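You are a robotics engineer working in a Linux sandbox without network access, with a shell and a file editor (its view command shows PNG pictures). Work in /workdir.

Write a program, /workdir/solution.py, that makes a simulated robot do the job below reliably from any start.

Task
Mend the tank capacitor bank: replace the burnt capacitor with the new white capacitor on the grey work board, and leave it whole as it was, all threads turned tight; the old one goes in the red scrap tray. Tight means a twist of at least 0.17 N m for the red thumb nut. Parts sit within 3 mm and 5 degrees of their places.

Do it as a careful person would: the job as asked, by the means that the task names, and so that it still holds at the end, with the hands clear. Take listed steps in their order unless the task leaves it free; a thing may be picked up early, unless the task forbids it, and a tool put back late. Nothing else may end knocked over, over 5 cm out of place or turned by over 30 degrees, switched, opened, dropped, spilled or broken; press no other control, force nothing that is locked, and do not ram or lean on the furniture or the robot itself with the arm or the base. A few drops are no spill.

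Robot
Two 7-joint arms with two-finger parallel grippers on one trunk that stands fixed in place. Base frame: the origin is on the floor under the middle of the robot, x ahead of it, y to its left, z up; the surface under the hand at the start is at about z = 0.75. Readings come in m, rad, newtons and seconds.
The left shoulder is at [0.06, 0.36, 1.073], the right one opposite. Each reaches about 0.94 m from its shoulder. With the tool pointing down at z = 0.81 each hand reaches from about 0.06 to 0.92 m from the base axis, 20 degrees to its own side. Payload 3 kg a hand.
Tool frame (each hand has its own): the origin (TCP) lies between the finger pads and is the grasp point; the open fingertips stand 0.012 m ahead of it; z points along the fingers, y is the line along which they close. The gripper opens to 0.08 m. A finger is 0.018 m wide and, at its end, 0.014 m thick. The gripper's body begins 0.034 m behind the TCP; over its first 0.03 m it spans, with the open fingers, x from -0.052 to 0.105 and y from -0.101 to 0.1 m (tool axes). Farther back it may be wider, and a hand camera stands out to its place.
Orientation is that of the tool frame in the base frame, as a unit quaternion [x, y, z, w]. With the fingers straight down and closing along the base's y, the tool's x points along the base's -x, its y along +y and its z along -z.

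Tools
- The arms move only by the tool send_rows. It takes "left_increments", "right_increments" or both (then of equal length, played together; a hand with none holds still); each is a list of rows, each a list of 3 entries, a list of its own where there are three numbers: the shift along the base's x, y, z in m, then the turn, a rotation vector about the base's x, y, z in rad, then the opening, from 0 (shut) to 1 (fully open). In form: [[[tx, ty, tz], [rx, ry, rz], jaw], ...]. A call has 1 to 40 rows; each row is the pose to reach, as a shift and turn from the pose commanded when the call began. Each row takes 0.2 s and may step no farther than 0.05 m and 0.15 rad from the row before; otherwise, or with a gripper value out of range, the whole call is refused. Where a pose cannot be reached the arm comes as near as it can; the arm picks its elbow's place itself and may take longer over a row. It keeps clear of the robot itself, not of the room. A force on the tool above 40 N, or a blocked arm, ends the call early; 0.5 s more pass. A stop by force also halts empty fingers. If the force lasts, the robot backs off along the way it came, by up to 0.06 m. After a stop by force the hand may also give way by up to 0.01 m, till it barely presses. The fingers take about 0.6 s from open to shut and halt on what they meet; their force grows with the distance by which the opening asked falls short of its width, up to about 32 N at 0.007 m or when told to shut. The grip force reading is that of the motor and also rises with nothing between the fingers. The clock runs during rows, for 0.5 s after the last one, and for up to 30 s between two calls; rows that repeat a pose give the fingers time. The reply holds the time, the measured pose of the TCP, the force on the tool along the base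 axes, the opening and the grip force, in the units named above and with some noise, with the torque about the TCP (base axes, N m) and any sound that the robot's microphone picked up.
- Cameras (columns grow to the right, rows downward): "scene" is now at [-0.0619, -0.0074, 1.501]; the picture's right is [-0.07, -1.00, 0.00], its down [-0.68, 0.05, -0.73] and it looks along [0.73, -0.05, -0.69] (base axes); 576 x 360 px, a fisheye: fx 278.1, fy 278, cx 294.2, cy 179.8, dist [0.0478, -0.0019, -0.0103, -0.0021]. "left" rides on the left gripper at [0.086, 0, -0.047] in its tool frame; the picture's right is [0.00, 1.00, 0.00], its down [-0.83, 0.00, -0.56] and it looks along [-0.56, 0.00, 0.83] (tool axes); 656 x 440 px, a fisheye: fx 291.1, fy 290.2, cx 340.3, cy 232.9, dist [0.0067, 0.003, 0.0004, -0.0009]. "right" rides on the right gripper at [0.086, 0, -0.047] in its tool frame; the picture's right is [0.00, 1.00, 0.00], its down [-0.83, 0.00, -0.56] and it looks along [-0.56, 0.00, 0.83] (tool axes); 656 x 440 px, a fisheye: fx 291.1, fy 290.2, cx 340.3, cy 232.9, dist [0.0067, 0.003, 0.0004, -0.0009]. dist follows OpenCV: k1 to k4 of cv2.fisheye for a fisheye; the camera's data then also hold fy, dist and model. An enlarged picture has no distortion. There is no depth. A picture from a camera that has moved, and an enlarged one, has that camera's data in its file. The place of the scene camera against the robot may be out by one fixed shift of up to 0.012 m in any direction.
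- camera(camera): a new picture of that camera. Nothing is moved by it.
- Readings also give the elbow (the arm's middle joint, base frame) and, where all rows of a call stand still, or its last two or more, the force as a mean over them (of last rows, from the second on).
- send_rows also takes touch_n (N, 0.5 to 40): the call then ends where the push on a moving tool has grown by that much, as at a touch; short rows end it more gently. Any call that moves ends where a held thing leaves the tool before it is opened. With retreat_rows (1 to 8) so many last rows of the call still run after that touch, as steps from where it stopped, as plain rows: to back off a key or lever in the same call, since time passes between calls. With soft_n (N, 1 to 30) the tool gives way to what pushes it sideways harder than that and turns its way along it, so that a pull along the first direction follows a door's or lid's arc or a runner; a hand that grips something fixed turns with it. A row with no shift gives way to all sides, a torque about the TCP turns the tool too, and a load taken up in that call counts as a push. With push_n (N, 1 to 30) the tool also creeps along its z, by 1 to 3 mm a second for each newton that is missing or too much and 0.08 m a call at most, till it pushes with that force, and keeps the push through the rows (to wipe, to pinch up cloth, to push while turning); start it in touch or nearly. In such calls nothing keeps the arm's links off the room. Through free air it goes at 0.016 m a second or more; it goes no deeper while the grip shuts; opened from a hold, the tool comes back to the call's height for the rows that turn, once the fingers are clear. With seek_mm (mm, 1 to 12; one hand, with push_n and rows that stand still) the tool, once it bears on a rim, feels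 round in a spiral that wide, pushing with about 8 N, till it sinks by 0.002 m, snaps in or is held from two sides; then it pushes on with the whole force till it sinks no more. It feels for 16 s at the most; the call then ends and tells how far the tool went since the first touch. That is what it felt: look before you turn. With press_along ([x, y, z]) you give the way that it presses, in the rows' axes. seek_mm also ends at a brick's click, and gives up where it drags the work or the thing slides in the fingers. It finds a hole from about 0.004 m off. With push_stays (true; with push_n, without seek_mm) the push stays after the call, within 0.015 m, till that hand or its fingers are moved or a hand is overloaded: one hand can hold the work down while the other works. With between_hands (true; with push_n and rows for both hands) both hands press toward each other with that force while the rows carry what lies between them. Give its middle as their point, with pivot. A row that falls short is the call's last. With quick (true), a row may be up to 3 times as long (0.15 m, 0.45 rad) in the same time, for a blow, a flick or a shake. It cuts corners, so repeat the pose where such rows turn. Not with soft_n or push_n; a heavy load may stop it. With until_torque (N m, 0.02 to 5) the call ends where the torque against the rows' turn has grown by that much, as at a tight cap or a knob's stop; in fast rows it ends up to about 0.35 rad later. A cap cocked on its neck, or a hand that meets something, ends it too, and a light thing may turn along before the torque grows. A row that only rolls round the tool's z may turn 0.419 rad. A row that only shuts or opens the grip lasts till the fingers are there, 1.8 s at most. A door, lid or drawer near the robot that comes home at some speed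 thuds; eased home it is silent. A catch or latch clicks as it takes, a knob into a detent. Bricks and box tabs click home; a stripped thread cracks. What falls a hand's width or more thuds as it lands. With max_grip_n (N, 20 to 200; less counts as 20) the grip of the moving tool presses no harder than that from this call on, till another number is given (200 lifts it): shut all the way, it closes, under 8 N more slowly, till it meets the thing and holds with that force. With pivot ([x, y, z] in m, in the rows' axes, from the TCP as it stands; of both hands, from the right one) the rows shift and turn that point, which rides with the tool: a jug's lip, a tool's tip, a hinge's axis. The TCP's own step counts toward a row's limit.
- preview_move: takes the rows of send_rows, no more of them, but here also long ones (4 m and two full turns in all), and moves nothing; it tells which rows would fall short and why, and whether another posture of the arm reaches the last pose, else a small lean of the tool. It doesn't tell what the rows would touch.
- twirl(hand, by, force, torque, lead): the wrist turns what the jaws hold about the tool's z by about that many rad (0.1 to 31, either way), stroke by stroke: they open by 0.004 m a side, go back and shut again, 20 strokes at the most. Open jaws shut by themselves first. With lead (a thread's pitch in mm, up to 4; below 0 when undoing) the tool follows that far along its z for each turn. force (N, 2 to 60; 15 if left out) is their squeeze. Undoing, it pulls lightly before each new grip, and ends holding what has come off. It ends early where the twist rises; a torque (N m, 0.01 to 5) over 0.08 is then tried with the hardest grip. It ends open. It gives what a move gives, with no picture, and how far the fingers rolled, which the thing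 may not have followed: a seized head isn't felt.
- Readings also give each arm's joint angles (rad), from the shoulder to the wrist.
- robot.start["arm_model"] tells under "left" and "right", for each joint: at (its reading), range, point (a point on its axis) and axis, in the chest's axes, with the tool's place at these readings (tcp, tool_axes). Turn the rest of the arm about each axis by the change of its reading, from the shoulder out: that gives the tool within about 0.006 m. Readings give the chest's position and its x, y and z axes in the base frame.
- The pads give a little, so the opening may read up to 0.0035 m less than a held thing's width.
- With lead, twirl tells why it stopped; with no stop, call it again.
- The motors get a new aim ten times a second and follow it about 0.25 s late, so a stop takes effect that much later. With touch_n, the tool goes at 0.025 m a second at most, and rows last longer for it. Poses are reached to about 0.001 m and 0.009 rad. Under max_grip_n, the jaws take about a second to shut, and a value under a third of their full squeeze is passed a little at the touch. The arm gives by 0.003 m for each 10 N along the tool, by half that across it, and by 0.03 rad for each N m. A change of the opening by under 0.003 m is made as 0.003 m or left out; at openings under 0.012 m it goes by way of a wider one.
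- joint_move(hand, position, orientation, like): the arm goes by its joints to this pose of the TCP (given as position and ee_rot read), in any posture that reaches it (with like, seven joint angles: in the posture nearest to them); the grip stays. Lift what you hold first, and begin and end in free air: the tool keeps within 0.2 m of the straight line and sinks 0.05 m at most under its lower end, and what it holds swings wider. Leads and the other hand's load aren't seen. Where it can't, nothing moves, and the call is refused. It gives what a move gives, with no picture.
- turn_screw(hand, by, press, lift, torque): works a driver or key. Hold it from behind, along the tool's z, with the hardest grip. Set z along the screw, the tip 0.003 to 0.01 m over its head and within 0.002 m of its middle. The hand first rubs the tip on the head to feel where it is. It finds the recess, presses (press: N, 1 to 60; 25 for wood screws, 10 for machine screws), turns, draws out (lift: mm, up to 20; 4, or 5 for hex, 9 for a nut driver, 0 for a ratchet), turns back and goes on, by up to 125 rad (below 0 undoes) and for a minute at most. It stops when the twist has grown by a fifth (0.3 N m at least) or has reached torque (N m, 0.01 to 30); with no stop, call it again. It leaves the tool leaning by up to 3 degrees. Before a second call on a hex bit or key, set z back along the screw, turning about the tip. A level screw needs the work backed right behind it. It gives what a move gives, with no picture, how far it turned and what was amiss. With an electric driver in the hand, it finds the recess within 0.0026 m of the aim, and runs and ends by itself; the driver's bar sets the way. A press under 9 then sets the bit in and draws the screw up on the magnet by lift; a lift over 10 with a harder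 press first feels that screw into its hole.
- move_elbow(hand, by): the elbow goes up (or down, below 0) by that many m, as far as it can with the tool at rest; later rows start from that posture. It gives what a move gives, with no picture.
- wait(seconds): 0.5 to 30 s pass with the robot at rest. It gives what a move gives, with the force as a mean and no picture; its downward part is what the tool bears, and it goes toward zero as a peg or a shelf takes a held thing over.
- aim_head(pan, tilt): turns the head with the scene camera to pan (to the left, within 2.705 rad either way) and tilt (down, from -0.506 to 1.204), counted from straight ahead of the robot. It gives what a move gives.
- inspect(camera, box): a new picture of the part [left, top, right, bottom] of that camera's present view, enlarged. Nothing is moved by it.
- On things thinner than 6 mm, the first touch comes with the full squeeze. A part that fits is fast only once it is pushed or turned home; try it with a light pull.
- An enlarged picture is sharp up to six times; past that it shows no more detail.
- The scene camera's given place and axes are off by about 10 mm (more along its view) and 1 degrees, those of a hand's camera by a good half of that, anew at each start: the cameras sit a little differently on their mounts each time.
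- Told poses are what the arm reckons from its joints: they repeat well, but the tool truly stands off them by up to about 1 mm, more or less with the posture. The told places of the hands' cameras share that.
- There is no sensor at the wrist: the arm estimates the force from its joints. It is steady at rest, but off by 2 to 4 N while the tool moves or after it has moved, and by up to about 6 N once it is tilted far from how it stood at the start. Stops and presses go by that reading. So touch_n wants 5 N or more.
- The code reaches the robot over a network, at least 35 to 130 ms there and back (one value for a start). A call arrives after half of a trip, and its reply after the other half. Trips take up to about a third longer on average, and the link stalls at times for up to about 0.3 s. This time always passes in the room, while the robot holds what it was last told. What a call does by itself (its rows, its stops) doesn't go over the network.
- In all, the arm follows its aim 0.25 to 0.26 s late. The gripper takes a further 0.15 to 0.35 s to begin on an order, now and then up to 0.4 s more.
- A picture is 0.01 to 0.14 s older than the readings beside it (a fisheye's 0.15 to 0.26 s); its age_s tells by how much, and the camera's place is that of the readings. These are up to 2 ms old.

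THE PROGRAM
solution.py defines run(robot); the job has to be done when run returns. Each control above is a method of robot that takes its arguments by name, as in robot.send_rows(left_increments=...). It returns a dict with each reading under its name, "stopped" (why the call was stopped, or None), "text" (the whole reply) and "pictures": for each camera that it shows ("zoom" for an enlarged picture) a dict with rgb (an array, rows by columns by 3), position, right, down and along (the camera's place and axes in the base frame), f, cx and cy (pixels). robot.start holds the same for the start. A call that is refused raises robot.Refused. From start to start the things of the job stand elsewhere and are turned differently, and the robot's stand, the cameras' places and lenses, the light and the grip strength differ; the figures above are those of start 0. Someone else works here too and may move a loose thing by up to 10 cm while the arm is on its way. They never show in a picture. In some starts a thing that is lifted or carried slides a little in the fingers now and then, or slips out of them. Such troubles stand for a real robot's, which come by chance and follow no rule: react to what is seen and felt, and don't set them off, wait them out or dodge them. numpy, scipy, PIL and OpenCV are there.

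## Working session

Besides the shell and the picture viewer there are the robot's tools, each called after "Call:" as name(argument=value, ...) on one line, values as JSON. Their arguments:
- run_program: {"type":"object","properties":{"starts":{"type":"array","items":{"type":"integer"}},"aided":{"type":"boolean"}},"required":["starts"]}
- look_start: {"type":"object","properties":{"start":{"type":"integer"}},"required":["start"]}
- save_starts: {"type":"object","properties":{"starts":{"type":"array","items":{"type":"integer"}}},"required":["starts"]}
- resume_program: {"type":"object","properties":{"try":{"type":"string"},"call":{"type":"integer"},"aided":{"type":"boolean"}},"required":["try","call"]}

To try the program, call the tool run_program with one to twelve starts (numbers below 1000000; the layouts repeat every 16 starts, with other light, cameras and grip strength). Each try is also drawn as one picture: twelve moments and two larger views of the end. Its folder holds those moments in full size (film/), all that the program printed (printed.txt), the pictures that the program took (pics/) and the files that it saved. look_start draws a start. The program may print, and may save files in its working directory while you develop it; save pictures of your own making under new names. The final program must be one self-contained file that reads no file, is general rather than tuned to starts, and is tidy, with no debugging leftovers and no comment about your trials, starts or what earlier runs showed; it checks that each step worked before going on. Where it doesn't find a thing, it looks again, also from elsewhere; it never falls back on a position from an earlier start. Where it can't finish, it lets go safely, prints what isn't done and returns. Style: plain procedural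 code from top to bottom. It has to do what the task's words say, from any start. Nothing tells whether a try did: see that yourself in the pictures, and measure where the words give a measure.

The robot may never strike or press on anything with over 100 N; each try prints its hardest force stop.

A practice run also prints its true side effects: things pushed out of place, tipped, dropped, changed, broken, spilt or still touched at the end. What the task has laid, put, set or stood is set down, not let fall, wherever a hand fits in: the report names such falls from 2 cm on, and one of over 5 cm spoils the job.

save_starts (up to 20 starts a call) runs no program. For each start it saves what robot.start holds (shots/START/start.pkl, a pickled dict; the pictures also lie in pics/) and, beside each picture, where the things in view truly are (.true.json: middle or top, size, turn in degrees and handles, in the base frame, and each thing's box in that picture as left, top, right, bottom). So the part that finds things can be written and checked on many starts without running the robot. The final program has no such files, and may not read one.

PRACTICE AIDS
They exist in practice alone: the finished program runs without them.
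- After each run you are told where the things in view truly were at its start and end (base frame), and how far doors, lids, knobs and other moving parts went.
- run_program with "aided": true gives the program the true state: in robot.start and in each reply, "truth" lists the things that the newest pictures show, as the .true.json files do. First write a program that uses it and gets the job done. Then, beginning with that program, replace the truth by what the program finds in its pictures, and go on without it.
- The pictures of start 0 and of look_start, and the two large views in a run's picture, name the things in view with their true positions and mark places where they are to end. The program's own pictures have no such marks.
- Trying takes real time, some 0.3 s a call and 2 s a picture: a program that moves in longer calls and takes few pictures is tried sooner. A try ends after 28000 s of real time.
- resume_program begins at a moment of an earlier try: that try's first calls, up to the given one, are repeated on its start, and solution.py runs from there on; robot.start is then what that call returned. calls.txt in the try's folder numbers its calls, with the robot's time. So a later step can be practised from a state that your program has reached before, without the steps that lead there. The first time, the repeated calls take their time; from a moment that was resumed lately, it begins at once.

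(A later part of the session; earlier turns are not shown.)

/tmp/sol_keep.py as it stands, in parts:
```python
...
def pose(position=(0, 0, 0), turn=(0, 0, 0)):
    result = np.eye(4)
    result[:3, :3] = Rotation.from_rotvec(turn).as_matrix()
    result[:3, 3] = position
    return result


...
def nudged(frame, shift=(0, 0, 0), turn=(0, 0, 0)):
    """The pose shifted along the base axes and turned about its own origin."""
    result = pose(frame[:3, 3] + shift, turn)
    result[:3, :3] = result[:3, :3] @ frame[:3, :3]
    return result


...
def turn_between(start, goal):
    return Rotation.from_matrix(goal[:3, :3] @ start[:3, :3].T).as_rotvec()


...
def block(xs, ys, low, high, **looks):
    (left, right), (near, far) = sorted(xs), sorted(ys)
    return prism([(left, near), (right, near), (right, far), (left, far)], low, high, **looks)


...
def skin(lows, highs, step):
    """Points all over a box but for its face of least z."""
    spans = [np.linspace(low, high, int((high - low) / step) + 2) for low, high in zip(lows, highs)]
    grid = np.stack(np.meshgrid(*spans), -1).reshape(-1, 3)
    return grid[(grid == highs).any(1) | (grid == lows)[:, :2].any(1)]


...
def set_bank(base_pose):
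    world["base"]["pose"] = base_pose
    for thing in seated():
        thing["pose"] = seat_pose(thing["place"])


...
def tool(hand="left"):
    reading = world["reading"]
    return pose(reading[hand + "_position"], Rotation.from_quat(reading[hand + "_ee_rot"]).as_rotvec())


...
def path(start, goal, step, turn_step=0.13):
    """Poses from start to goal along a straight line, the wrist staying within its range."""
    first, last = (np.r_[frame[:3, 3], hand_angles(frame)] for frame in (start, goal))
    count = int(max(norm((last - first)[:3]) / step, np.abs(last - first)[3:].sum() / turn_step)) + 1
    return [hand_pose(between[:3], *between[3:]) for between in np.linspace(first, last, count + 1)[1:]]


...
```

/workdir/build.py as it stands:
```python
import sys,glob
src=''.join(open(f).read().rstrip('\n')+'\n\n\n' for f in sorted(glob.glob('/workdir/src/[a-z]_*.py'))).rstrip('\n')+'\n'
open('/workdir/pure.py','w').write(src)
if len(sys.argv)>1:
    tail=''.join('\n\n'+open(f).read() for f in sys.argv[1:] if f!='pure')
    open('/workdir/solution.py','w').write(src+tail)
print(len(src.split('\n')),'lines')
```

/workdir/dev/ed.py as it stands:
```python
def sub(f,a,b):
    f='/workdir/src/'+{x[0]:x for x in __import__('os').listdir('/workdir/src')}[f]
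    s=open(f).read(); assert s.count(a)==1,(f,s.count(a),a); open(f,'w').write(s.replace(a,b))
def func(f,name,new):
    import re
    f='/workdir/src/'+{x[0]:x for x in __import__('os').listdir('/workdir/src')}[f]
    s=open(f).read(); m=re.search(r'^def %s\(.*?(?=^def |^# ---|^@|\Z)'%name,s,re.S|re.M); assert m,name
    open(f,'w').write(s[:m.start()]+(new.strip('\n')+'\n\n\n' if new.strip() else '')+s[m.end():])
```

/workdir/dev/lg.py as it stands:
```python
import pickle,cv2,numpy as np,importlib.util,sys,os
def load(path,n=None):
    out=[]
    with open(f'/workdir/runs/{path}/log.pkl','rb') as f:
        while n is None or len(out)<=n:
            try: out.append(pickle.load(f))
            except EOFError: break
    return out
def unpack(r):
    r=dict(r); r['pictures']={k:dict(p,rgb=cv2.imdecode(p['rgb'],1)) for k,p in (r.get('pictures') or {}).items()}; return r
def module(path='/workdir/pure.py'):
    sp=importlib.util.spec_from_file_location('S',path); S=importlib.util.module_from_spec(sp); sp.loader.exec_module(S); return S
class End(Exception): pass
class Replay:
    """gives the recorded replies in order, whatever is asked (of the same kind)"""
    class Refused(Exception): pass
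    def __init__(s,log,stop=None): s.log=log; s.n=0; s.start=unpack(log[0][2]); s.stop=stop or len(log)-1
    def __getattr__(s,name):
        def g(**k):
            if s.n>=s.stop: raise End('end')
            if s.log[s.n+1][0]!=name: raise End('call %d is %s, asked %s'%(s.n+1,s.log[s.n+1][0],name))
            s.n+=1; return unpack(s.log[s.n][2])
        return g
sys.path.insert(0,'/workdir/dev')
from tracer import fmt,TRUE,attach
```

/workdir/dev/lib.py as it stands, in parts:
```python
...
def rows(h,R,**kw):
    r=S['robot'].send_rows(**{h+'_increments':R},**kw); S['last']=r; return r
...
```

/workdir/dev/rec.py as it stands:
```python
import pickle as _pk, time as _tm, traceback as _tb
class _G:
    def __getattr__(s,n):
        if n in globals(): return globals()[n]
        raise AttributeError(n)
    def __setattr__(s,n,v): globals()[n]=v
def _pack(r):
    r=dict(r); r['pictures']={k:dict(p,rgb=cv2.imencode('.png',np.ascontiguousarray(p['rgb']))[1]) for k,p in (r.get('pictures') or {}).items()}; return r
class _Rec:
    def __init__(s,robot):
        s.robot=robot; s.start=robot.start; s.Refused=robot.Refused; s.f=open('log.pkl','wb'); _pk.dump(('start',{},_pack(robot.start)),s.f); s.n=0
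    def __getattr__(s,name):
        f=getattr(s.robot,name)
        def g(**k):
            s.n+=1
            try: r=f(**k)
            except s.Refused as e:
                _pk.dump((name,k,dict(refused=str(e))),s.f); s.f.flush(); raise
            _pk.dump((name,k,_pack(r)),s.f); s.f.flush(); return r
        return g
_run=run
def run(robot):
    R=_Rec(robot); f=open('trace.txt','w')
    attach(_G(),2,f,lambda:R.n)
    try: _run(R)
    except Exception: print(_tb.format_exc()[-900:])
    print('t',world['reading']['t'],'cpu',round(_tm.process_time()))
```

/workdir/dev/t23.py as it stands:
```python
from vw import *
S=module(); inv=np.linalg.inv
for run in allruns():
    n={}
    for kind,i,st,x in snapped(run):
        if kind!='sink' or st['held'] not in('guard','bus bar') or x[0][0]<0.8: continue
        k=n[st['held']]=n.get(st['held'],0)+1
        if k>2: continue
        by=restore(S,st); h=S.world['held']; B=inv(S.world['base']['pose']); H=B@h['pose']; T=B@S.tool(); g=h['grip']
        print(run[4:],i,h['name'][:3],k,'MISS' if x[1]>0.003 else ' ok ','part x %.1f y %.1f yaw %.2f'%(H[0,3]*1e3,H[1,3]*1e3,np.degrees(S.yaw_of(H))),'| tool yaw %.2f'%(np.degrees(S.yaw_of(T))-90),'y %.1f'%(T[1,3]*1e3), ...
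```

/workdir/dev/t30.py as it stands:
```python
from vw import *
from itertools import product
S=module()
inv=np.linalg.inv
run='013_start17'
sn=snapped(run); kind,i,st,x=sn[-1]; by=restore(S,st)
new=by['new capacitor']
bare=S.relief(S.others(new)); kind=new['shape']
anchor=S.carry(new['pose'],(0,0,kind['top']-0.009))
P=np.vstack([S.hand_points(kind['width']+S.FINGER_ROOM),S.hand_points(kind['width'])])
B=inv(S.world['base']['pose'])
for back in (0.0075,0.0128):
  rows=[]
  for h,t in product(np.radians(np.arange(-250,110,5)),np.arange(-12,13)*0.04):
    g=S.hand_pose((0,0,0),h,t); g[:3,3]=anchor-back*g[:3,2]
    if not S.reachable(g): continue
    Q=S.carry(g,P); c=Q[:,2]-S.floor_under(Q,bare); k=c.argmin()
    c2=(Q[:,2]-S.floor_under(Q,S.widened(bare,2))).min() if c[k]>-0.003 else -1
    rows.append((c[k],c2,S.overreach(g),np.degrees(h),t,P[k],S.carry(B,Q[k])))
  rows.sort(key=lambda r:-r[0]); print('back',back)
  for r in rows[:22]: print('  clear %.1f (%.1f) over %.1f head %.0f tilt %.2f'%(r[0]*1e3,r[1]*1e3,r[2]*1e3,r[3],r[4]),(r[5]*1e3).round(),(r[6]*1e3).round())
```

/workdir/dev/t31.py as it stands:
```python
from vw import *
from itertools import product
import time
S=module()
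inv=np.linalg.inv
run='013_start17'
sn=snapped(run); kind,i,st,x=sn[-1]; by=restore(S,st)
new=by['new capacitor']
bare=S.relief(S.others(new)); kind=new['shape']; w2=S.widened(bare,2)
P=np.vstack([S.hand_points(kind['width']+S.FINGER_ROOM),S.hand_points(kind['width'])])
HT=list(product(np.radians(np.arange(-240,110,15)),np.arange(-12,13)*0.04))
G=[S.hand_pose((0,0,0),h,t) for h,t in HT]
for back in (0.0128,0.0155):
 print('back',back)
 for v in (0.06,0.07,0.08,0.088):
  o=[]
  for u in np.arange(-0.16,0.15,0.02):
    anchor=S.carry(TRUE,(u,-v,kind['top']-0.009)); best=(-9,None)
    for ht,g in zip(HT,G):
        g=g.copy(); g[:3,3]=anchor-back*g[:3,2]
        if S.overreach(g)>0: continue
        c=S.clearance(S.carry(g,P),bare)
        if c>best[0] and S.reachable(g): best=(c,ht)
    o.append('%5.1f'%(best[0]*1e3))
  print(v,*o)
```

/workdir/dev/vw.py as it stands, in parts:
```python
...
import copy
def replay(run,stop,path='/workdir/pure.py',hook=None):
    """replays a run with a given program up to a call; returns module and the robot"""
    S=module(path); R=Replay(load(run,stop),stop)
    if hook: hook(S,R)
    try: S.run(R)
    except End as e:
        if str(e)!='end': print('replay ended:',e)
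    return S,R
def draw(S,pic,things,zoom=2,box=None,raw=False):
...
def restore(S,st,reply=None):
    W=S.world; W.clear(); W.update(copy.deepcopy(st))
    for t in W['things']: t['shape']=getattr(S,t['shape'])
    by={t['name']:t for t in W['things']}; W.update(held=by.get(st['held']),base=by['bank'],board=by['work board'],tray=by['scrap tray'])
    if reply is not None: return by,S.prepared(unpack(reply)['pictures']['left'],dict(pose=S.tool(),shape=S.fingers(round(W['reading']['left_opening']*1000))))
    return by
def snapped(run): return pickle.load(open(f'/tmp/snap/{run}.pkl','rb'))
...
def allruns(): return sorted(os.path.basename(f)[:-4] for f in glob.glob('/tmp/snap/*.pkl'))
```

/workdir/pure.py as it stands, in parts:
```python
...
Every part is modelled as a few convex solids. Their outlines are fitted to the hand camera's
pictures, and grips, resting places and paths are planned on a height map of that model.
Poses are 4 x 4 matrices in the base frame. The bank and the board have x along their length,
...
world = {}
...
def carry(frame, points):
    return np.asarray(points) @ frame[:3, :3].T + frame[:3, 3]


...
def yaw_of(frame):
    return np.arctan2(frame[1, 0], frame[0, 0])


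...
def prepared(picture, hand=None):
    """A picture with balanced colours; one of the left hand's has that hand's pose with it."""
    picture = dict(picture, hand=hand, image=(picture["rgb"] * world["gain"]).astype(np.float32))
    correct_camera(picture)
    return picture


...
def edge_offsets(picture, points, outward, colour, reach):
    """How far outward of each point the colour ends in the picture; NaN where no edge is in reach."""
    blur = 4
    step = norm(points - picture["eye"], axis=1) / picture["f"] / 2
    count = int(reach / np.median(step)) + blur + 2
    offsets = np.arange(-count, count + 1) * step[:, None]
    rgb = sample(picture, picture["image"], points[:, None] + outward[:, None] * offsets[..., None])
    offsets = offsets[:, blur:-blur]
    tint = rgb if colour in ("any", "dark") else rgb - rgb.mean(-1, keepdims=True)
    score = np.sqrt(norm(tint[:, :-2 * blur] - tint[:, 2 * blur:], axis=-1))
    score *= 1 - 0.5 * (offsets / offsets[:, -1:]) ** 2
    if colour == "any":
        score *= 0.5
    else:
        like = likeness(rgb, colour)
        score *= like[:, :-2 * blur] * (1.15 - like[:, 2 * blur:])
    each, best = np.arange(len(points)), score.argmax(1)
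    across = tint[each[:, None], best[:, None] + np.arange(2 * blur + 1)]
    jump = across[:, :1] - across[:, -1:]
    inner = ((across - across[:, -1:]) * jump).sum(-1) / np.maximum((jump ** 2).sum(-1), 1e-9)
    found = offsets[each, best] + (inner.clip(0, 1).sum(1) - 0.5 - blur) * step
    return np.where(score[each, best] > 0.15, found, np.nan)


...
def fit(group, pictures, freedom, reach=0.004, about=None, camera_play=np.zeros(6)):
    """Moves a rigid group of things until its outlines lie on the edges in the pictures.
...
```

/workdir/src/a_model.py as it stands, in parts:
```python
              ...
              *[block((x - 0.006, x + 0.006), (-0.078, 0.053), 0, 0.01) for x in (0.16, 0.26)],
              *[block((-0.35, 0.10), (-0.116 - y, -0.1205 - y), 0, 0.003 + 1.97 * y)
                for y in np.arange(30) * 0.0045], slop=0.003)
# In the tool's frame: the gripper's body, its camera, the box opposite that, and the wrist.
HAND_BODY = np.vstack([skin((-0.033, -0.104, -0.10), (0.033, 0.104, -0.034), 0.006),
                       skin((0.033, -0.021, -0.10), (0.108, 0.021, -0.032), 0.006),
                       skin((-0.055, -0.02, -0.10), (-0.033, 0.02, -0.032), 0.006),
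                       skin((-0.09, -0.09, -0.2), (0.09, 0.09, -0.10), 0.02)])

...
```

View /tmp/hand_side.png

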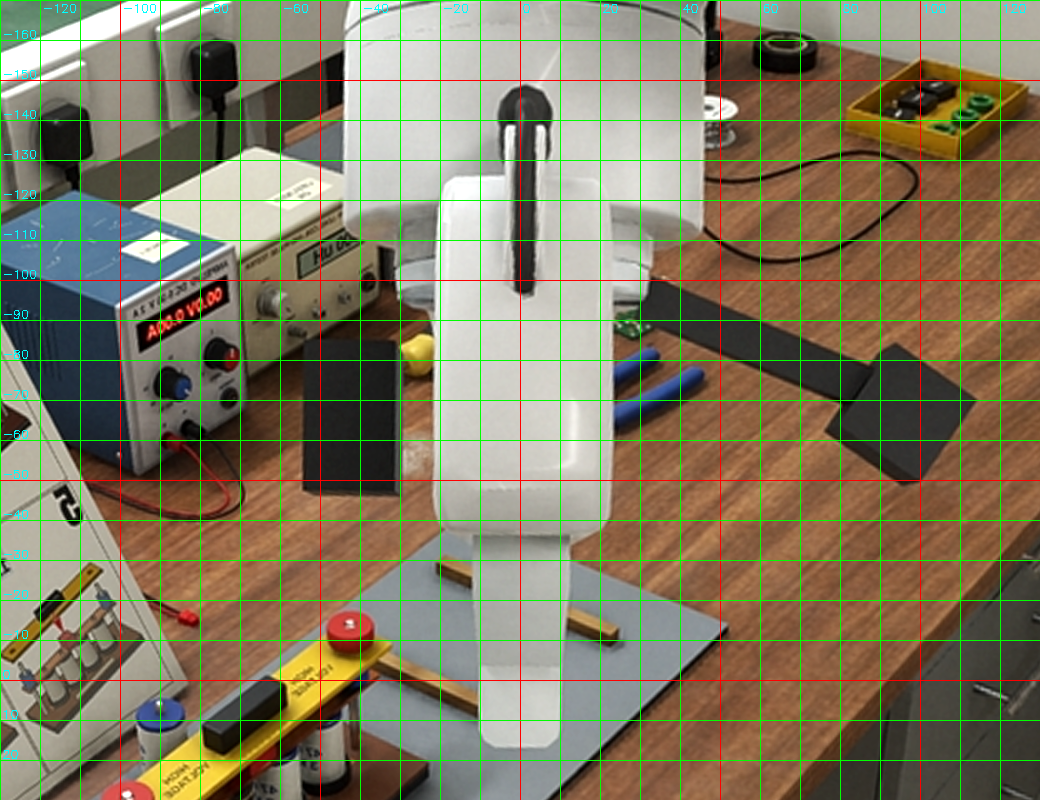

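View /tmp/hand_front.png

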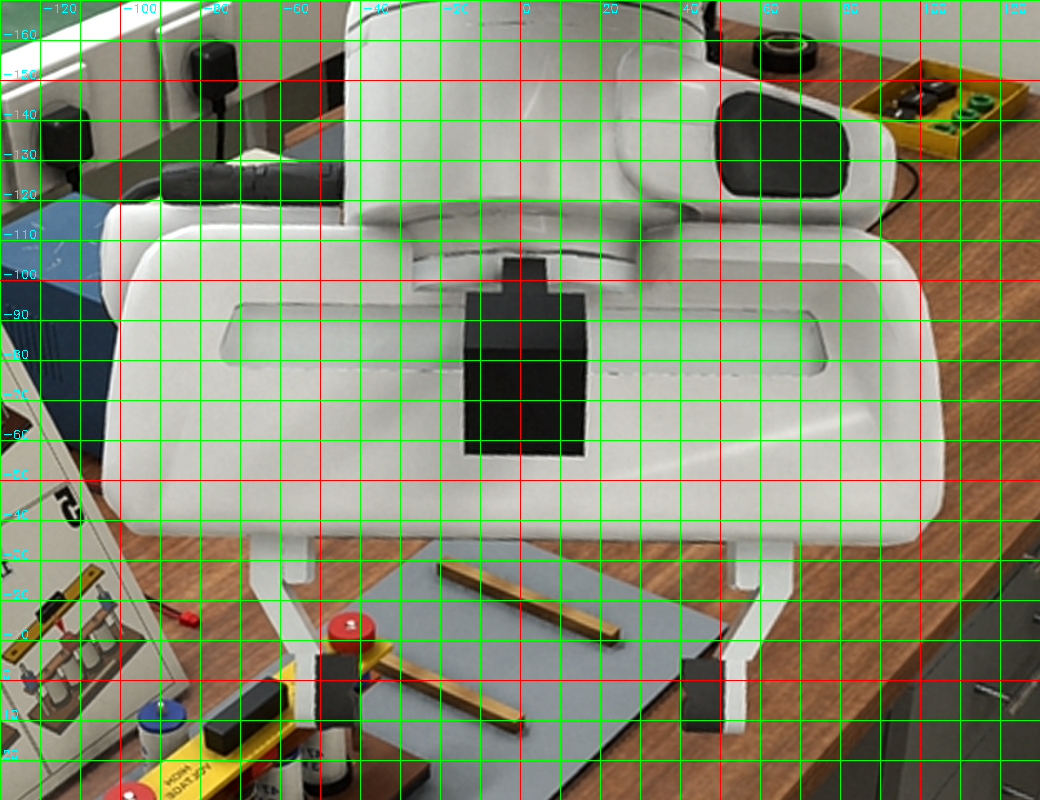

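```bash
cd /workdir && python3 - <<'E'
exec(open('/workdir/dev/ed.py').read())
sub('a','''              *[block((-0.35, 0.10), (-0.116 - y, -0.1205 - y), 0, 0.003 + 1.97 * y)
                for y in np.arange(30) * 0.0045], slop=0.003)''','''              *[block((-0.36, 0.11), (-0.115 - y, -0.124 - y), 0, 0.012 + 1.97 * y)
                for y in np.arange(15) * 0.009], slop=0.003)''')
sub('a','''# In the tool's frame: the gripper's body, its camera, the box opposite that, and the wrist.
HAND_BODY = np.vstack([skin((-0.033, -0.104, -0.10), (0.033, 0.104, -0.034), 0.006),
                       skin((0.033, -0.021, -0.10), (0.108, 0.021, -0.032), 0.006),
                       skin((-0.055, -0.02, -0.10), (-0.033, 0.02, -0.032), 0.006),
''','''# In the tool's frame: the gripper's body, the camera's bracket, the camera, the box opposite, the wrist.
HAND_BODY = np.vstack([skin((-0.027, -0.104, -0.10), (0.027, 0.104, -0.034), 0.006),
                       skin((0.027, -0.017, -0.10), (0.113, 0.017, -0.054), 0.006),
                       skin((0.081, -0.017, -0.054), (0.106, 0.017, -0.042), 0.006),
                       skin((-0.055, -0.019, -0.10), (-0.027, 0.019, -0.042), 0.006),
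''')
E
python3 build.py dev/tracer.py dev/rec.py; cd dev; sed -i 's/for back in (0.0128,0.0155)/for back in (0.0075,0.0128)/' t31.py; python3 t31.py; python3 t30.py | cut -c1-110
```

```text
1316 lines
back 0.0075
0.06  32.3  32.3  32.3  31.9  18.0  29.0  31.6  31.6  24.9  22.6  21.3  16.7  -8.6  -7.1 -18.3 -33.4
0.07  32.3  32.3  32.3  31.6  19.8  27.7  31.2  30.9  19.0  19.0  16.3  12.5   7.7  -6.3 -33.4 -9000.0
0.08  31.9  31.9  31.9  30.9  19.0  15.6  30.9  30.6   8.9  11.9   8.9   3.8   1.0   5.6 -9000.0 -9000.0
0.088  31.6  31.6  31.6  30.6  18.2   7.2  30.3  30.3   6.3   6.3  11.7   6.0   5.6 -9000.0 -9000.0 -9000.0
back 0.0128
0.06  37.6  37.6  37.6  37.2  23.3  34.3  37.2  36.9  30.1  27.8  26.5  24.2  -8.6  -7.3 -11.5   5.9
0.07  37.6  37.6  37.6  36.9  25.1  33.0  36.5  36.5  26.0  24.2  21.5  20.2  14.7   0.8 -23.5 -9000.0
0.08  37.2  37.2  37.2  36.5  24.0  20.9  36.2  35.8  17.0  20.1  13.9  10.7   5.9  13.4 -9000.0 -9000.0
0.088  36.9  36.9  36.9  35.8  23.1  13.1  35.8  35.4  14.1  14.1  11.2   5.9   8.2 -9000.0 -9000.0 -9000.0
back 0.0075
  clear 19.4 (15.1) over -1.1 head -30 tilt 0.24 [ 73.  17. -54.] [10.  9. 79.]
  clear 16.0 (16.0) over -7.6 head -30 tilt 0.28 [ 73.  17. -54.] [10. 11. 76.]
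  clear 15.1 (5.8) over -0.5 head -35 tilt 0.24 [ 61.  17. -54.] [20. -2. 82.]
  clear 12.1 (2.2) over -2.8 head -50 tilt 0.28 [ 61.  -6. -54.] [17. -1. 79.]
  clear 12.1 (2.2) over -5.9 head -40 tilt 0.28 [ 61.   6. -54.] [15. -1. 79.]
  clear 12.1 (2.2) over -7.0 head -35 tilt 0.28 [ 61.  17. -54.] [19.  0. 79.]
  clear 10.7 (5.4) over -13.8 head -30 tilt 0.32 [ 27.  86. -78.] [ 86.  -4. 110.]
  clear 9.3 (-1.4) over -1.3 head -25 tilt 0.24 [ 27.  92. -73.] [ 87.  -3. 108.]
  clear 9.1 (-1.5) over -8.4 head -50 tilt 0.32 [ 61.  -6. -54.] [17.  0. 76.]
  clear 9.1 (-1.5) over -10.4 head -45 tilt 0.32 [ 61.   0. -54.] [16. -0. 76.]
  clear 9.1 (-1.5) over -12.0 head -40 tilt 0.32 [ 61.   6. -54.] [15.  0. 76.]
  clear 9.1 (9.1) over -13.1 head -35 tilt 0.32 [ 61.  17. -54.] [19.  2. 76.]
  clear 9.0 (-4.5) over -4.5 head -225 tilt -0.28 [113. -17. -54.] [  35. -169.  127.]
  clear 6.7 (6.7) over -10.4 head -225 tilt -0.32 [-55.  -8. -42.] [ 24. -10.  67.]
  clear 6.7 (6.7) over -12.0 head -220 tilt -0.32 [-55. -19. -42.] [29. -8. 67.]
  clear 6.7 (-1.0) over -13.1 head -215 tilt -0.32 [-55. -19. -42.] [23. -7. 67.]
  clear 6.7 (-1.0) over -13.8 head -210 tilt -0.32 [-55. -19. -42.] [17. -7. 67.]
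  clear 5.9 (-5.2) over -13.8 head -50 tilt 0.36 [ 61.  -6. -54.] [17.  2. 73.]
  clear 5.9 (-5.2) over -16.0 head -45 tilt 0.36 [ 61.   0. -54.] [16.  1. 73.]
  clear 5.9 (-5.2) over -17.7 head -40 tilt 0.36 [ 61.   6. -54.] [15.  2. 73.]
  clear 5.9 (5.9) over -18.9 head -35 tilt 0.36 [ 61.  17. -54.] [19.  3. 73.]
  clear 5.0 (2.7) over -23.0 head -40 tilt 0.40 [ 56.  11. -54.] [21. -2. 72.]
back 0.0128
  clear 24.6 (20.3) over -2.9 head -30 tilt 0.24 [ 73.  17. -54.] [10. 10. 85.]
  clear 22.6 (17.8) over -9.7 head -30 tilt 0.28 [ 67.  17. -54.] [11.  7. 83.]
  clear 20.3 (11.0) over -0.2 head -45 tilt 0.24 [ 61.   0. -54.] [16. -2. 87.]
  clear 20.3 (11.0) over -1.4 head -40 tilt 0.24 [ 61.   6. -54.] [15. -2. 87.]
  clear 20.3 (11.0) over -2.4 head -35 tilt 0.24 [ 61.  17. -54.] [19. -0. 87.]
  clear 17.2 (7.3) over -4.7 head -50 tilt 0.28 [ 61.  -6. -54.] [17.  0. 84.]
  clear 17.2 (7.3) over -6.5 head -45 tilt 0.28 [ 61.   0. -54.] [16. -0. 84.]
  clear 17.2 (7.3) over -8.0 head -40 tilt 0.28 [ 61.   6. -54.] [15.  0. 84.]
  clear 17.2 (17.2) over -9.1 head -35 tilt 0.28 [ 61.  17. -54.] [19.  2. 84.]
  clear 15.9 (14.1) over -15.4 head -35 tilt 0.32 [ 56.  17. -54.] [20. -2. 83.]
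  clear 14.1 (14.1) over -10.6 head -50 tilt 0.32 [ 61.  -6. -54.] [17.  2. 81.]
  clear 14.1 (14.1) over -12.6 head -45 tilt 0.32 [ 61.   0. -54.] [16.  2. 81.]
  clear 14.1 (14.1) over -14.3 head -40 tilt 0.32 [ 61.   6. -54.] [15.  2. 81.]
  clear 14.0 (0.6) over -4.7 head -230 tilt -0.28 [113. -17. -54.] [  27. -169.  132.]
  clear 14.0 (0.6) over -6.5 head -225 tilt -0.28 [113. -17. -54.] [  35. -168.  132.]
  clear 14.0 (0.6) over -8.0 head -220 tilt -0.28 [113. -11. -54.] [  37. -166.  132.]
  clear 14.0 (0.6) over -9.1 head -215 tilt -0.28 [113.   6. -54.] [  28. -167.  132.]
  clear 14.0 (0.6) over -9.7 head -210 tilt -0.28 [113.  11. -54.] [  30. -167.  132.]
  clear 12.9 (10.9) over -16.2 head -50 tilt 0.36 [ 56.  -6. -54.] [17. -2. 80.]
  clear 12.9 (10.9) over -18.4 head -45 tilt 0.36 [ 56.   0. -54.] [16. -2. 80.]
  clear 12.9 (10.9) over -20.2 head -40 tilt 0.36 [ 56.   6. -54.] [15. -2. 80.]
  clear 12.9 (10.9) over -21.5 head -35 tilt 0.36 [ 56.  17. -54.] [19. -0. 80.]
```

```bash
cd /workdir/dev && cat > t32.py <<'E'
from lg import *
import glob
from scipy.spatial.transform import Rotation as R
S=module(); rows=[]
def T(r): return S.pose(r['left_position'],R.from_quat(r['left_ee_rot']).as_rotvec())
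for run in sorted(glob.glob('/workdir/runs/013_*')):
    L=load(os.path.basename(run)); prev=L[0][2]; pstop=False
    for n,k,r in L[1:]:
        if 'left_position' not in r or n=='camera': continue
        if n=='send_rows' and 'left_increments' in k:
            last=k['left_increments'][-1]; G=S.nudged(T(prev),last[0],last[1]); M=T(r)
            F=max(np.linalg.norm(r['left_wrist_force']),np.linalg.norm(prev['left_wrist_force']))
            rows.append([np.linalg.norm(last[0]),np.linalg.norm(last[1]),'touch_n' in k,bool(r['stopped']),pstop,F,*(M-G)[:3,3]*1e3,*np.degrees(S.turn_between(G,M)),len(k['left_increments'])])
        prev=r; pstop=bool(r['stopped'])
np.save('/tmp/moves.npy',np.array(rows,float))
E
python3 t32.py; python3 - <<'E'
import numpy as np
A=np.load('/tmp/moves.npy'); np.set_printoptions(precision=2,suppress=True)
for touch in (0,1):
  for lo,hi in ((0,1e-6),(1e-6,0.0005),(0.0005,0.001),(0.001,0.002),(0.002,0.005),(0.005,0.015),(0.015,0.05),(0.05,1)):
    for a,b in ((0,1e-5),(1e-5,0.003),(0.003,0.006),(0.006,0.02),(0.02,9)):
      for stopped in (0,1):
        m=(A[:,2]==touch)&(A[:,0]>=lo)&(A[:,0]<hi)&(A[:,1]>=a)&(A[:,1]<b)&(A[:,3]==stopped)&(A[:,4]==0)
        if m.sum()>=4: print('touch',touch,'stop',stopped,'d',(lo,hi),'turn',(a,b),m.sum(),'mean',A[m,6:12].mean(0),'sd',A[m,6:12].std(0))
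E
```

```text
touch 0 stop 0 d (0, 1e-06) turn (0, 1e-05) 142 mean [ 0.01  0.01 -0.   -0.01 -0.    0.01] sd [0.14 0.16 0.25 0.1  0.09 0.11]
touch 0 stop 0 d (0, 1e-06) turn (0.02, 9) 175 mean [0.01 0.13 0.76 0.03 0.   0.5 ] sd [0.47 0.58 0.42 0.18 0.17 0.25]
touch 0 stop 0 d (1e-06, 0.0005) turn (0.02, 9) 118 mean [ 0.18 -0.15 -0.5  -0.02 -0.05  0.15] sd [0.64 0.64 0.52 0.18 0.2  0.54]
touch 0 stop 0 d (0.0005, 0.001) turn (0.02, 9) 130 mean [ 0.03 -0.13 -0.47  0.01 -0.04 -0.17] sd [0.5  0.73 0.54 0.18 0.21 0.53]
touch 0 stop 0 d (0.001, 0.002) turn (0.02, 9) 207 mean [-0.05  0.07  0.08 -0.03  0.01 -0.28] sd [0.55 0.65 0.61 0.19 0.19 0.42]
touch 0 stop 0 d (0.002, 0.005) turn (0, 1e-05) 26 mean [-0.11  0.   -0.73  0.02  0.02 -0.18] sd [0.27 0.18 1.19 0.06 0.06 0.14]
touch 0 stop 0 d (0.002, 0.005) turn (1e-05, 0.003) 4 mean [-0.12 -0.    0.37  0.06  0.    0.01] sd [0.18 0.37 0.38 0.04 0.06 0.06]
touch 0 stop 0 d (0.002, 0.005) turn (0.003, 0.006) 5 mean [-0.13 -0.05  0.08  0.01  0.05  0.14] sd [0.41 0.25 0.29 0.17 0.09 0.08]
touch 0 stop 0 d (0.002, 0.005) turn (0.006, 0.02) 8 mean [ 0.07  0.14 -0.02  0.02  0.09  0.02] sd [0.3  0.36 0.2  0.14 0.14 0.15]
touch 0 stop 0 d (0.005, 0.015) turn (1e-05, 0.003) 49 mean [-0.07 -0.04 -0.04 -0.01  0.02 -0.02] sd [0.34 0.36 0.4  0.13 0.11 0.12]
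touch 0 stop 0 d (0.005, 0.015) turn (0.003, 0.006) 125 mean [ 0.    0.02  0.03  0.01 -0.   -0.02] sd [0.35 0.35 0.39 0.17 0.17 0.2 ]
touch 0 stop 0 d (0.005, 0.015) turn (0.006, 0.02) 112 mean [-0.01  0.01  0.05 -0.01 -0.   -0.05] sd [0.39 0.33 0.34 0.19 0.2  0.22]
touch 0 stop 0 d (0.005, 0.015) turn (0.02, 9) 37 mean [-0.13  0.1  -0.13  0.04 -0.03 -0.11] sd [0.29 0.43 0.37 0.19 0.18 0.24]
touch 0 stop 0 d (0.015, 0.05) turn (0, 1e-05) 164 mean [-0.14  0.06  0.06  0.   -0.01 -0.03] sd [0.44 0.36 0.34 0.09 0.08 0.14]
touch 0 stop 0 d (0.015, 0.05) turn (1e-05, 0.003) 33 mean [ 0.17  0.02  0.04 -0.    0.01 -0.  ] sd [0.33 0.47 0.34 0.11 0.08 0.13]
touch 0 stop 0 d (0.015, 0.05) turn (0.003, 0.006) 62 mean [-0.02  0.03 -0.06 -0.02 -0.03 -0.03] sd [0.32 0.37 0.37 0.16 0.16 0.21]
touch 0 stop 0 d (0.015, 0.05) turn (0.006, 0.02) 50 mean [ 0.05  0.09 -0.19  0.06 -0.01  0.04] sd [0.38 0.39 0.38 0.2  0.19 0.15]
touch 0 stop 0 d (0.05, 1) turn (0, 1e-05) 22 mean [-0.08  0.14  0.13  0.   -0.   -0.02] sd [0.3  0.34 0.32 0.04 0.07 0.09]
touch 0 stop 0 d (0.05, 1) turn (1e-05, 0.003) 27 mean [-0.19 -0.03 -0.07  0.03  0.01 -0.02] sd [0.51 0.43 0.43 0.07 0.11 0.14]
touch 0 stop 0 d (0.05, 1) turn (0.003, 0.006) 47 mean [-0.02 -0.13 -0.1   0.02  0.03 -0.01] sd [0.38 0.3  0.45 0.16 0.15 0.19]
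touch 0 stop 0 d (0.05, 1) turn (0.006, 0.02) 64 mean [-0.04  0.   -0.13 -0.01 -0.01  0.03] sd [0.35 0.4  0.33 0.13 0.18 0.19]
touch 0 stop 0 d (0.05, 1) turn (0.02, 9) 242 mean [-0.04 -0.02  0.   -0.    0.01  0.03] sd [0.37 0.39 0.44 0.16 0.18 0.22]
touch 1 stop 0 d (0.005, 0.015) turn (0, 1e-05) 108 mean [ 0.    0.04 -0.12 -0.    0.    0.  ] sd [0.26 0.26 0.39 0.04 0.05 0.02]
touch 1 stop 1 d (0.005, 0.015) turn (0, 1e-05) 85 mean [ 0.25 -0.08  8.2  -0.01 -0.    0.01] sd [0.35 0.23 0.53 0.09 0.07 0.06]
touch 1 stop 0 d (0.015, 0.05) turn (0, 1e-05) 242 mean [ 0.03 -0.04  0.05  0.    0.    0.  ] sd [0.31 0.35 0.45 0.04 0.05 0.05]
touch 1 stop 1 d (0.015, 0.05) turn (0, 1e-05) 66 mean [ 0.33 -0.27 12.8   0.   -0.01 -0.  ] sd [0.49 0.39 7.4  0.17 0.17 0.07]
touch 1 stop 1 d (0.05, 1) turn (0, 1e-05) 36 mean [ 0.33 -0.17 30.95  0.01 -0.   -0.02] sd [ 0.35  0.35 13.37  0.19  0.19  0.08]
```

```bash
cd /workdir/dev && cat > t33.py <<'E'
from vw import *
S=module(); inv=np.linalg.inv
G=[]
for run in allruns():
    n={}; first={}
    for kind,i,st,x in snapped(run):
        if kind=='pic' and st['held'] in('guard','bus bar') and st['held'] not in first:
            by,p=restore(S,st,x); h=S.world['held']; h['pose']=S.tool()@h['grip']; g0=h['grip'].copy()
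            f,sh=S.fit([h],[p],(0.001,0,0.005,0,0,0),reach=0.0025,about=S.tool()); first[st['held']]=1
            f2,sh=S.fit([h],[p],(0.001,0,0.005,0,0,0.02),reach=0.0025,about=S.tool())
            G.append((h['name']=='guard',*((inv(S.tool())@f-g0)[:3,3]*1e3),np.degrees(S.turn_between(h['pose'],f2)[2])))
G=np.array(G); np.set_printoptions(precision=2,suppress=True)
for k in (0,1): print(G[G[:,0]==k][:,[1,3,4]].T, G[G[:,0]==k].mean(0),G[G[:,0]==k].std(0))
E
python3 t33.py; python3 t23.py
```

```text
[[-0.47 -1.01 -0.41 -0.44 -0.25 -1.01 -0.35  0.82 -0.   -0.55 -0.36 -0.38
  -0.83 -0.59 -0.21 -0.36]
 [-0.01 -0.03 -0.34 -0.05 -0.38  0.22  0.29 -0.02  0.46  0.16  0.23 -0.62
   0.32  1.15 -0.21 -0.11]
 [-0.27 -0.52 -0.08  0.06  0.15 -0.29 -0.41  0.16 -0.47 -0.42 -0.35  0.08
   0.49  0.23  0.31  0.06]] [ 0.   -0.4   0.    0.07 -0.08] [0.   0.41 0.   0.39 0.3 ]
[[-1.01 -1.24 -0.12 -0.12  0.37  0.47 -0.33 -1.04 -0.85 -0.78 -1.58 -0.61
  -0.77 -0.59 -1.73 -0.61 -0.65]
 [ 0.06  0.68  0.48  0.1  -0.22  0.27  0.    0.05  0.45  0.55  1.04 -0.23
   0.04  0.3   0.24 -0.32 -0.08]
 [-0.25  0.04  0.27 -0.06 -0.19  0.1   0.17 -0.2  -0.57 -0.46 -0.83 -0.32
  -0.48 -0.22 -0.49 -0.04 -0.14]] [ 1.   -0.66  0.    0.2  -0.21] [0.   0.58 0.   0.35 0.28]
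start13 163 bus 1 MISS part x -0.3 y -0.5 yaw -0.18 | tool yaw -0.81 y -0.0 roll -0.98 pitch -0.03 | grip x -0.5 z 21.8
start13 168 bus 2  ok  part x 0.4 y -1.2 yaw -0.08 | tool yaw 0.14 y -1.9 roll 0.34 pitch -0.23 | grip x 0.8 z 20.9
start13 207 gua 1  ok  part x 0.2 y -0.8 yaw -0.26 | tool yaw -0.27 y -1.0 roll 0.26 pitch -0.02 | grip x 0.3 z 17.9
start2 168 bus 1  ok  part x 0.4 y -0.4 yaw -0.02 | tool yaw -0.40 y -0.5 roll -0.00 pitch -0.00 | grip x 0.1 z 20.7
start2 208 gua 1  ok  part x 0.3 y -0.6 yaw 0.02 | tool yaw -0.00 y -0.6 roll 0.06 pitch 0.15 | grip x -0.0 z 17.4
start4 164 bus 1  ok  part x -0.3 y -0.9 yaw -0.14 | tool yaw 0.35 y -1.4 roll -0.38 pitch -0.28 | grip x 0.5 z 21.6
start4 204 gua 1 MISS part x 0.6 y -0.4 yaw 0.57 | tool yaw 0.74 y -1.1 roll 0.72 pitch 0.05 | grip x 0.7 z 17.4
start4 210 gua 2  ok  part x 0.2 y -0.3 yaw -0.47 | tool yaw -0.25 y -1.1 roll -0.27 pitch -0.24 | grip x 0.9 z 17.6
start7 161 bus 1  ok  part x -0.3 y -0.8 yaw 0.22 | tool yaw 0.00 y -0.2 roll -0.00 pitch -0.00 | grip x -0.7 z 21.4
start7 208 gua 1  ok  part x -0.0 y -0.6 yaw -0.23 | tool yaw 0.11 y -0.0 roll -0.21 pitch -0.09 | grip x -0.5 z 18.5
start9 167 bus 1  ok  part x 0.0 y -0.4 yaw 0.13 | tool yaw -0.05 y -1.1 roll -0.11 pitch -0.04 | grip x 0.8 z 20.6
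start9 206 gua 1  ok  part x -0.2 y -1.1 yaw -0.22 | tool yaw -0.11 y -1.1 roll -0.11 pitch -0.04 | grip x 0.0 z 17.2
start16 184 bus 1 MISS part x -0.4 y -0.8 yaw -0.35 | tool yaw 0.04 y -1.3 roll 0.89 pitch 0.25 | grip x 0.4 z 21.6
start16 190 bus 2 MISS part x -0.0 y -0.3 yaw 0.23 | tool yaw 2.64 y 1.8 roll 0.52 pitch 0.23 | grip x -2.2 z 23.0
start16 267 gua 1 MISS part x 0.4 y 0.2 yaw 0.25 | tool yaw 0.76 y 0.0 roll 0.60 pitch -0.24 | grip x 0.3 z 17.8
start16 273 gua 2 MISS part x 0.1 y -0.2 yaw 0.51 | tool yaw 1.24 y -0.4 roll 0.81 pitch -0.15 | grip x 0.3 z 18.3
start19 159 bus 1  ok  part x 0.3 y -0.5 yaw 0.01 | tool yaw 0.25 y -1.7 roll -0.19 pitch 0.17 | grip x 1.1 z 21.2
start19 198 gua 1  ok  part x 0.1 y -0.5 yaw -0.17 | tool yaw 0.01 y -0.5 roll 0.11 pitch 0.04 | grip x -0.0 z 17.8
start21 164 bus 1 MISS part x 0.2 y -0.3 yaw -0.37 | tool yaw 1.14 y -2.7 roll -0.51 pitch 0.03 | grip x 2.4 z 20.2
start21 170 bus 2 MISS part x 0.8 y -0.8 yaw -0.40 | tool yaw 1.75 y -2.8 roll -0.93 pitch -0.15 | grip x 2.1 z 20.4
start21 267 gua 1 MISS part x -0.2 y -0.3 yaw -0.49 | tool yaw -0.49 y -0.1 roll -0.38 pitch -0.28 | grip x -0.1 z 18.0
start21 273 gua 2 MISS part x -0.6 y -0.8 yaw -0.25 | tool yaw -0.25 y -0.5 roll -0.51 pitch -0.58 | grip x -0.1 z 18.0
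start22 159 bus 1  ok  part x 0.1 y -0.6 yaw 0.08 | tool yaw 0.12 y -1.2 roll -0.35 pitch -0.65 | grip x 0.8 z 20.1
start22 199 gua 1 MISS part x 0.2 y -0.1 yaw -0.57 | tool yaw -0.49 y -1.9 roll -0.30 pitch 0.12 | grip x 1.7 z 18.7
start22 205 gua 2 MISS part x 0.0 y -0.2 yaw -0.18 | tool yaw -1.02 y -0.9 roll -0.51 pitch 0.04 | grip x 0.7 z 19.0
start24 192 bus 1  ok  part x 0.5 y -0.6 yaw 0.08 | tool yaw 0.01 y -2.0 roll 0.17 pitch 0.19 | grip x 1.2 z 21.6
start26 177 bus 1  ok  part x 0.7 y -0.5 yaw 0.02 | tool yaw 0.34 y -0.3 roll 0.19 pitch -0.17 | grip x -0.1 z 21.8
start26 216 gua 1  ok  part x 0.2 y -0.3 yaw -0.05 | tool yaw 0.02 y -1.1 roll -0.07 pitch 0.47 | grip x 0.7 z 17.7
start27 165 bus 1  ok  part x 0.5 y -0.3 yaw 0.09 | tool yaw 0.24 y -2.3 roll -0.04 pitch -0.51 | grip x 2.1 z 19.9
start27 212 gua 1  ok  part x 0.0 y -0.4 yaw -0.42 | tool yaw 0.47 y -1.8 roll -0.30 pitch 0.12 | grip x 1.3 z 18.0
start28 159 bus 1  ok  part x -0.1 y -0.2 yaw -0.23 | tool yaw -0.30 y -0.2 roll -0.00 pitch -0.00 | grip x -0.0 z 20.4
start28 198 gua 1  ok  part x -0.1 y -0.7 yaw 0.19 | tool yaw -0.13 y -1.6 roll 0.08 pitch 0.41 | grip x 0.8 z 17.5
start31 159 bus 1  ok  part x 0.8 y -0.3 yaw -0.41 | tool yaw 0.20 y -1.9 roll -0.04 pitch 0.11 | grip x 1.5 z 20.9
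start31 198 gua 1  ok  part x 0.2 y -0.7 yaw -0.09 | tool yaw -0.15 y -1.6 roll 0.02 pitch 0.26 | grip x 0.9 z 17.8
```

```bash
cd /workdir/dev && cat > t34.py <<'E'
from vw import *
import sys
S=module(sys.argv[1] if len(sys.argv)>1 else '/workdir/pure.py'); inv=np.linalg.inv
out=[]
for run in allruns():
    for kind,i,st,x in snapped(run):
        if kind!='pic' or i<20: continue
        by=restore(S,st); X,Y,Z=S.carry(inv(S.world['base']['pose']),S.tool()[:3,3])
        if not(abs(X)<0.11 and abs(Y)<0.04 and Z<0.18): continue
        by,p=restore(S,st,x); B=S.world['base']
        if S.world['held']: S.world['held']['pose']=S.tool()@S.world['held']['grip']
        f,sh=S.fit([B],[p],(0.003,0.003,0,0,0,0.03),reach=0.005)
        g,s2=S.fit([dict(B,pose=S.nudged(f,f[:3,:3]@(0.015,0.012,0)))],[p],(0.003,0.003,0,0,0,0.03),reach=0.005)
        D=inv(B['pose'])@f
        out.append((run,i,sh or 0,s2 or 0,D[0,3]*1e3,D[1,3]*1e3,np.degrees(S.yaw_of(D)),*(inv(TRUE)@f)[:2,3]*1e3,np.degrees(S.yaw_of(inv(TRUE)@f))))
A=np.array([o[2:] for o in out]); np.set_printoptions(precision=2,suppress=True)
print(len(A),'share pct',np.percentile(A[:,0],[0,1,5,25,50]),'wrong share',np.percentile(A[:,1],[50,95,99,100]))
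for o in sorted(out,key=lambda o:o[2])[:8]: print(o[:2],np.array(o[2:]))
d=np.array([np.subtract(b[7:],a[7:]) for a,b in zip(out,out[1:]) if a[0]==b[0]]); print('step median abs',np.median(np.abs(d),0),'p90',np.percentile(np.abs(d),90,axis=0))
pickle.dump(out,open('/tmp/t34_%s.pkl'%os.path.basename(sys.argv[-1])[:-3],'wb'))
E
cp ../pure.py /tmp/va.py; sed 's/if colour in ("any", "dark") else/if colour in ("any", "dark", "brown") else/' ../pure.py > /tmp/vb.py; export OMP_NUM_THREADS=1; (python3 t34.py /tmp/va.py > /tmp/a.txt &  python3 t34.py /tmp/vb.py > /tmp/b.txt; wait); cat /tmp/a.txt /tmp/b.txt
```

```text
452 share pct [0.06 0.68 0.9  0.97 1.  ] wrong share [0.   0.27 1.   1.  ]
('013_start30', 114) [  0.06   0.01   0.01  -3.92   0.13   4.03 137.64   0.12]
('013_start24', 216) [ 0.46  0.    0.07  0.18 -0.    0.57  1.29  0.25]
('013_start30', 110) [ 0.48  0.    0.17  0.11 -0.09  0.53  1.19  0.59]
('013_start21', 251) [ 0.57  0.   -0.33 -0.01  0.04  0.69 -0.43  0.34]
('012_start9', 191) [ 0.63  0.   -0.12 -1.59 -0.71 -0.1  -3.45 -1.2 ]
('013_start27', 197) [ 0.72  0.   -0.23  0.33  0.   -1.04 -0.09  0.12]
('013_start30', 97) [ 0.73  0.    0.25 -0.49  0.17  0.36  1.08  0.69]
('013_start27', 193) [ 0.76  0.   -0.31  0.7   0.06 -1.02  0.24  0.19]
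step median abs [0.2  0.22 0.07] p90 [0.59 0.67 0.35]
452 share pct [0.08 0.81 0.92 0.97 0.99] wrong share [0.01 0.82 1.   1.  ]
('013_start30', 114) [  0.08   0.01  -0.01  -3.78  -0.3    4.01 137.78  -0.3 ]
('012_start9', 191) [ 0.66  0.   -0.32 -1.81 -0.7  -0.29 -3.68 -1.19]
('013_start24', 216) [ 0.71  0.42 -0.15  0.53 -0.27  0.35  1.64 -0.01]
('013_start21', 251) [ 0.74  0.   -0.53  0.15 -0.16  0.49 -0.28  0.14]
('013_start30', 110) [ 0.78  0.01  0.19 -0.03 -0.06  0.54  1.05  0.63]
('013_start21', 236) [ 0.84  0.    0.45 -0.46 -0.05  1.33 -0.85  0.31]
('013_start30', 84) [ 0.86  0.04 -0.55 -0.63 -0.05  0.02  1.36  0.56]
('013_start27', 228) [ 0.86  0.   -0.56  2.16 -0.09 -1.34  1.81  0.24]
step median abs [0.24 0.26 0.09] p90 [0.71 1.09 0.4 ]
```

```bash
cd /workdir/dev && sed 's/score\[each, best\] > 0.15/score[each, best] > 0.09/' ../pure.py > /tmp/vc.py; python3 - <<'E'
s=open('/workdir/pure.py').read()
a='''    picture = dict(picture, hand=hand, image=(picture["rgb"] * world["gain"]).astype(np.float32))
'''
b='''    image = (picture["rgb"] * world["gain"]).astype(np.float32)
    picture = dict(picture, hand=hand, image=image * max(1, 0.5 / np.percentile(image[::4, ::4], 80)))
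'''
assert a in s; open('/tmp/vd.py','w').write(s.replace(a,b))
from vw import *
v=[]
for run in allruns():
    l=[np.percentile(unpack(x)['pictures']['left']['rgb'][::4,::4]*st['gain'],80) for kind,i,st,x in snapped(run) if kind=='pic' and i>20]
    print(run,np.percentile(l,[0,10,50,90,100]).round(2))
E
export OMP_NUM_THREADS=1; (python3 t34.py /tmp/vc.py > /tmp/a.txt &  python3 t34.py /tmp/vd.py > /tmp/b.txt; wait); cat /tmp/a.txt /tmp/b.txt
```

```text
012_start13 [0.41 0.46 0.53 0.57 0.59]
012_start2 [0.46 0.48 0.52 0.56 0.6 ]
012_start4 [0.45 0.48 0.5  0.53 0.56]
012_start7 [0.42 0.5  0.55 0.58 0.6 ]
012_start9 [0.42 0.47 0.53 0.57 0.61]
013_start16 [0.45 0.51 0.55 0.59 0.61]
013_start17 [0.35 0.38 0.47 0.52 0.53]
013_start19 [0.48 0.52 0.58 0.6  0.63]
013_start21 [0.34 0.44 0.52 0.57 0.61]
013_start22 [0.44 0.47 0.54 0.57 0.62]
013_start24 [0.36 0.41 0.48 0.53 0.58]
013_start26 [0.51 0.55 0.59 0.64 0.66]
013_start27 [0.33 0.41 0.51 0.57 0.62]
013_start28 [0.39 0.44 0.5  0.55 0.6 ]
013_start30 [0.36 0.41 0.48 0.53 0.55]
013_start31 [0.46 0.48 0.53 0.56 0.62]
013_start33 [0.47 0.48 0.53 0.58 0.59]
452 share pct [0.08 0.83 0.93 0.98 1.  ] wrong share [0. 1. 1. 1.]
('013_start30', 114) [  0.08   0.02   0.02  -3.93   0.23   4.04 137.63   0.23]
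('013_start24', 216) [ 0.53  0.    0.07  0.13 -0.03  0.57  1.25  0.23]
('012_start9', 191) [ 0.64  0.   -0.12 -1.61 -0.74 -0.1  -3.48 -1.22]
('013_start21', 251) [ 0.72  0.   -0.33  0.04  0.02  0.69 -0.39  0.31]
('013_start30', 110) [ 0.83  0.    0.19  0.23 -0.03  0.54  1.31  0.66]
('013_start30', 97) [ 0.84  0.    0.23 -0.47  0.18  0.34  1.1   0.7 ]
('013_start30', 84) [ 0.84  0.01 -0.47 -0.43 -0.1   0.1   1.56  0.52]
('013_start21', 236) [ 0.86  0.    0.35 -0.27 -0.07  1.23 -0.66  0.3 ]
step median abs [0.2  0.22 0.07] p90 [0.59 0.67 0.35]
452 share pct [0.06 0.68 0.9  0.97 1.  ] wrong share [0.   0.27 1.   1.  ]
('013_start30', 114) [  0.06   0.01   0.01  -3.92   0.13   4.03 137.64   0.12]
('013_start24', 216) [0.46 0.   0.08 0.19 0.01 0.58 1.3  0.27]
('013_start30', 110) [ 0.48  0.    0.17  0.1  -0.1   0.53  1.18  0.59]
('013_start21', 251) [ 0.57  0.   -0.33 -0.01  0.04  0.69 -0.43  0.34]
('012_start9', 191) [ 0.63  0.   -0.12 -1.59 -0.71 -0.1  -3.45 -1.2 ]
('013_start27', 197) [ 0.72  0.   -0.23  0.33  0.   -1.04 -0.09  0.12]
('013_start30', 97) [ 0.73  0.    0.25 -0.49  0.18  0.36  1.08  0.69]
('013_start27', 193) [ 0.76  0.   -0.31  0.7   0.06 -1.02  0.24  0.19]
step median abs [0.2  0.22 0.07] p90 [0.59 0.67 0.35]
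```

```bash
cd /workdir/dev && cat > t35.py <<'E'
from vw import *
S=module('/tmp/vc.py'); ims=[]
for run,c in (('013_start24',216),('012_start9',191),('013_start21',251),('013_start27',228)):
    kind,i,st,x=[s for s in snapped(run) if s[0]=='pic' and s[1]==c][0]
    by,p=restore(S,st,x); B=S.world['base']
    f,sh=S.fit([B],[p],(0.003,0.003,0,0,0,0.03),reach=0.005); S.set_bank(f)
    ims.append(draw(S,p,[B],zoom=1))
cv2.imwrite('/tmp/x.png',np.vstack([np.hstack(ims[:2]),np.hstack(ims[2:])]))
E
python3 t35.py
```

```text
(no output)
```

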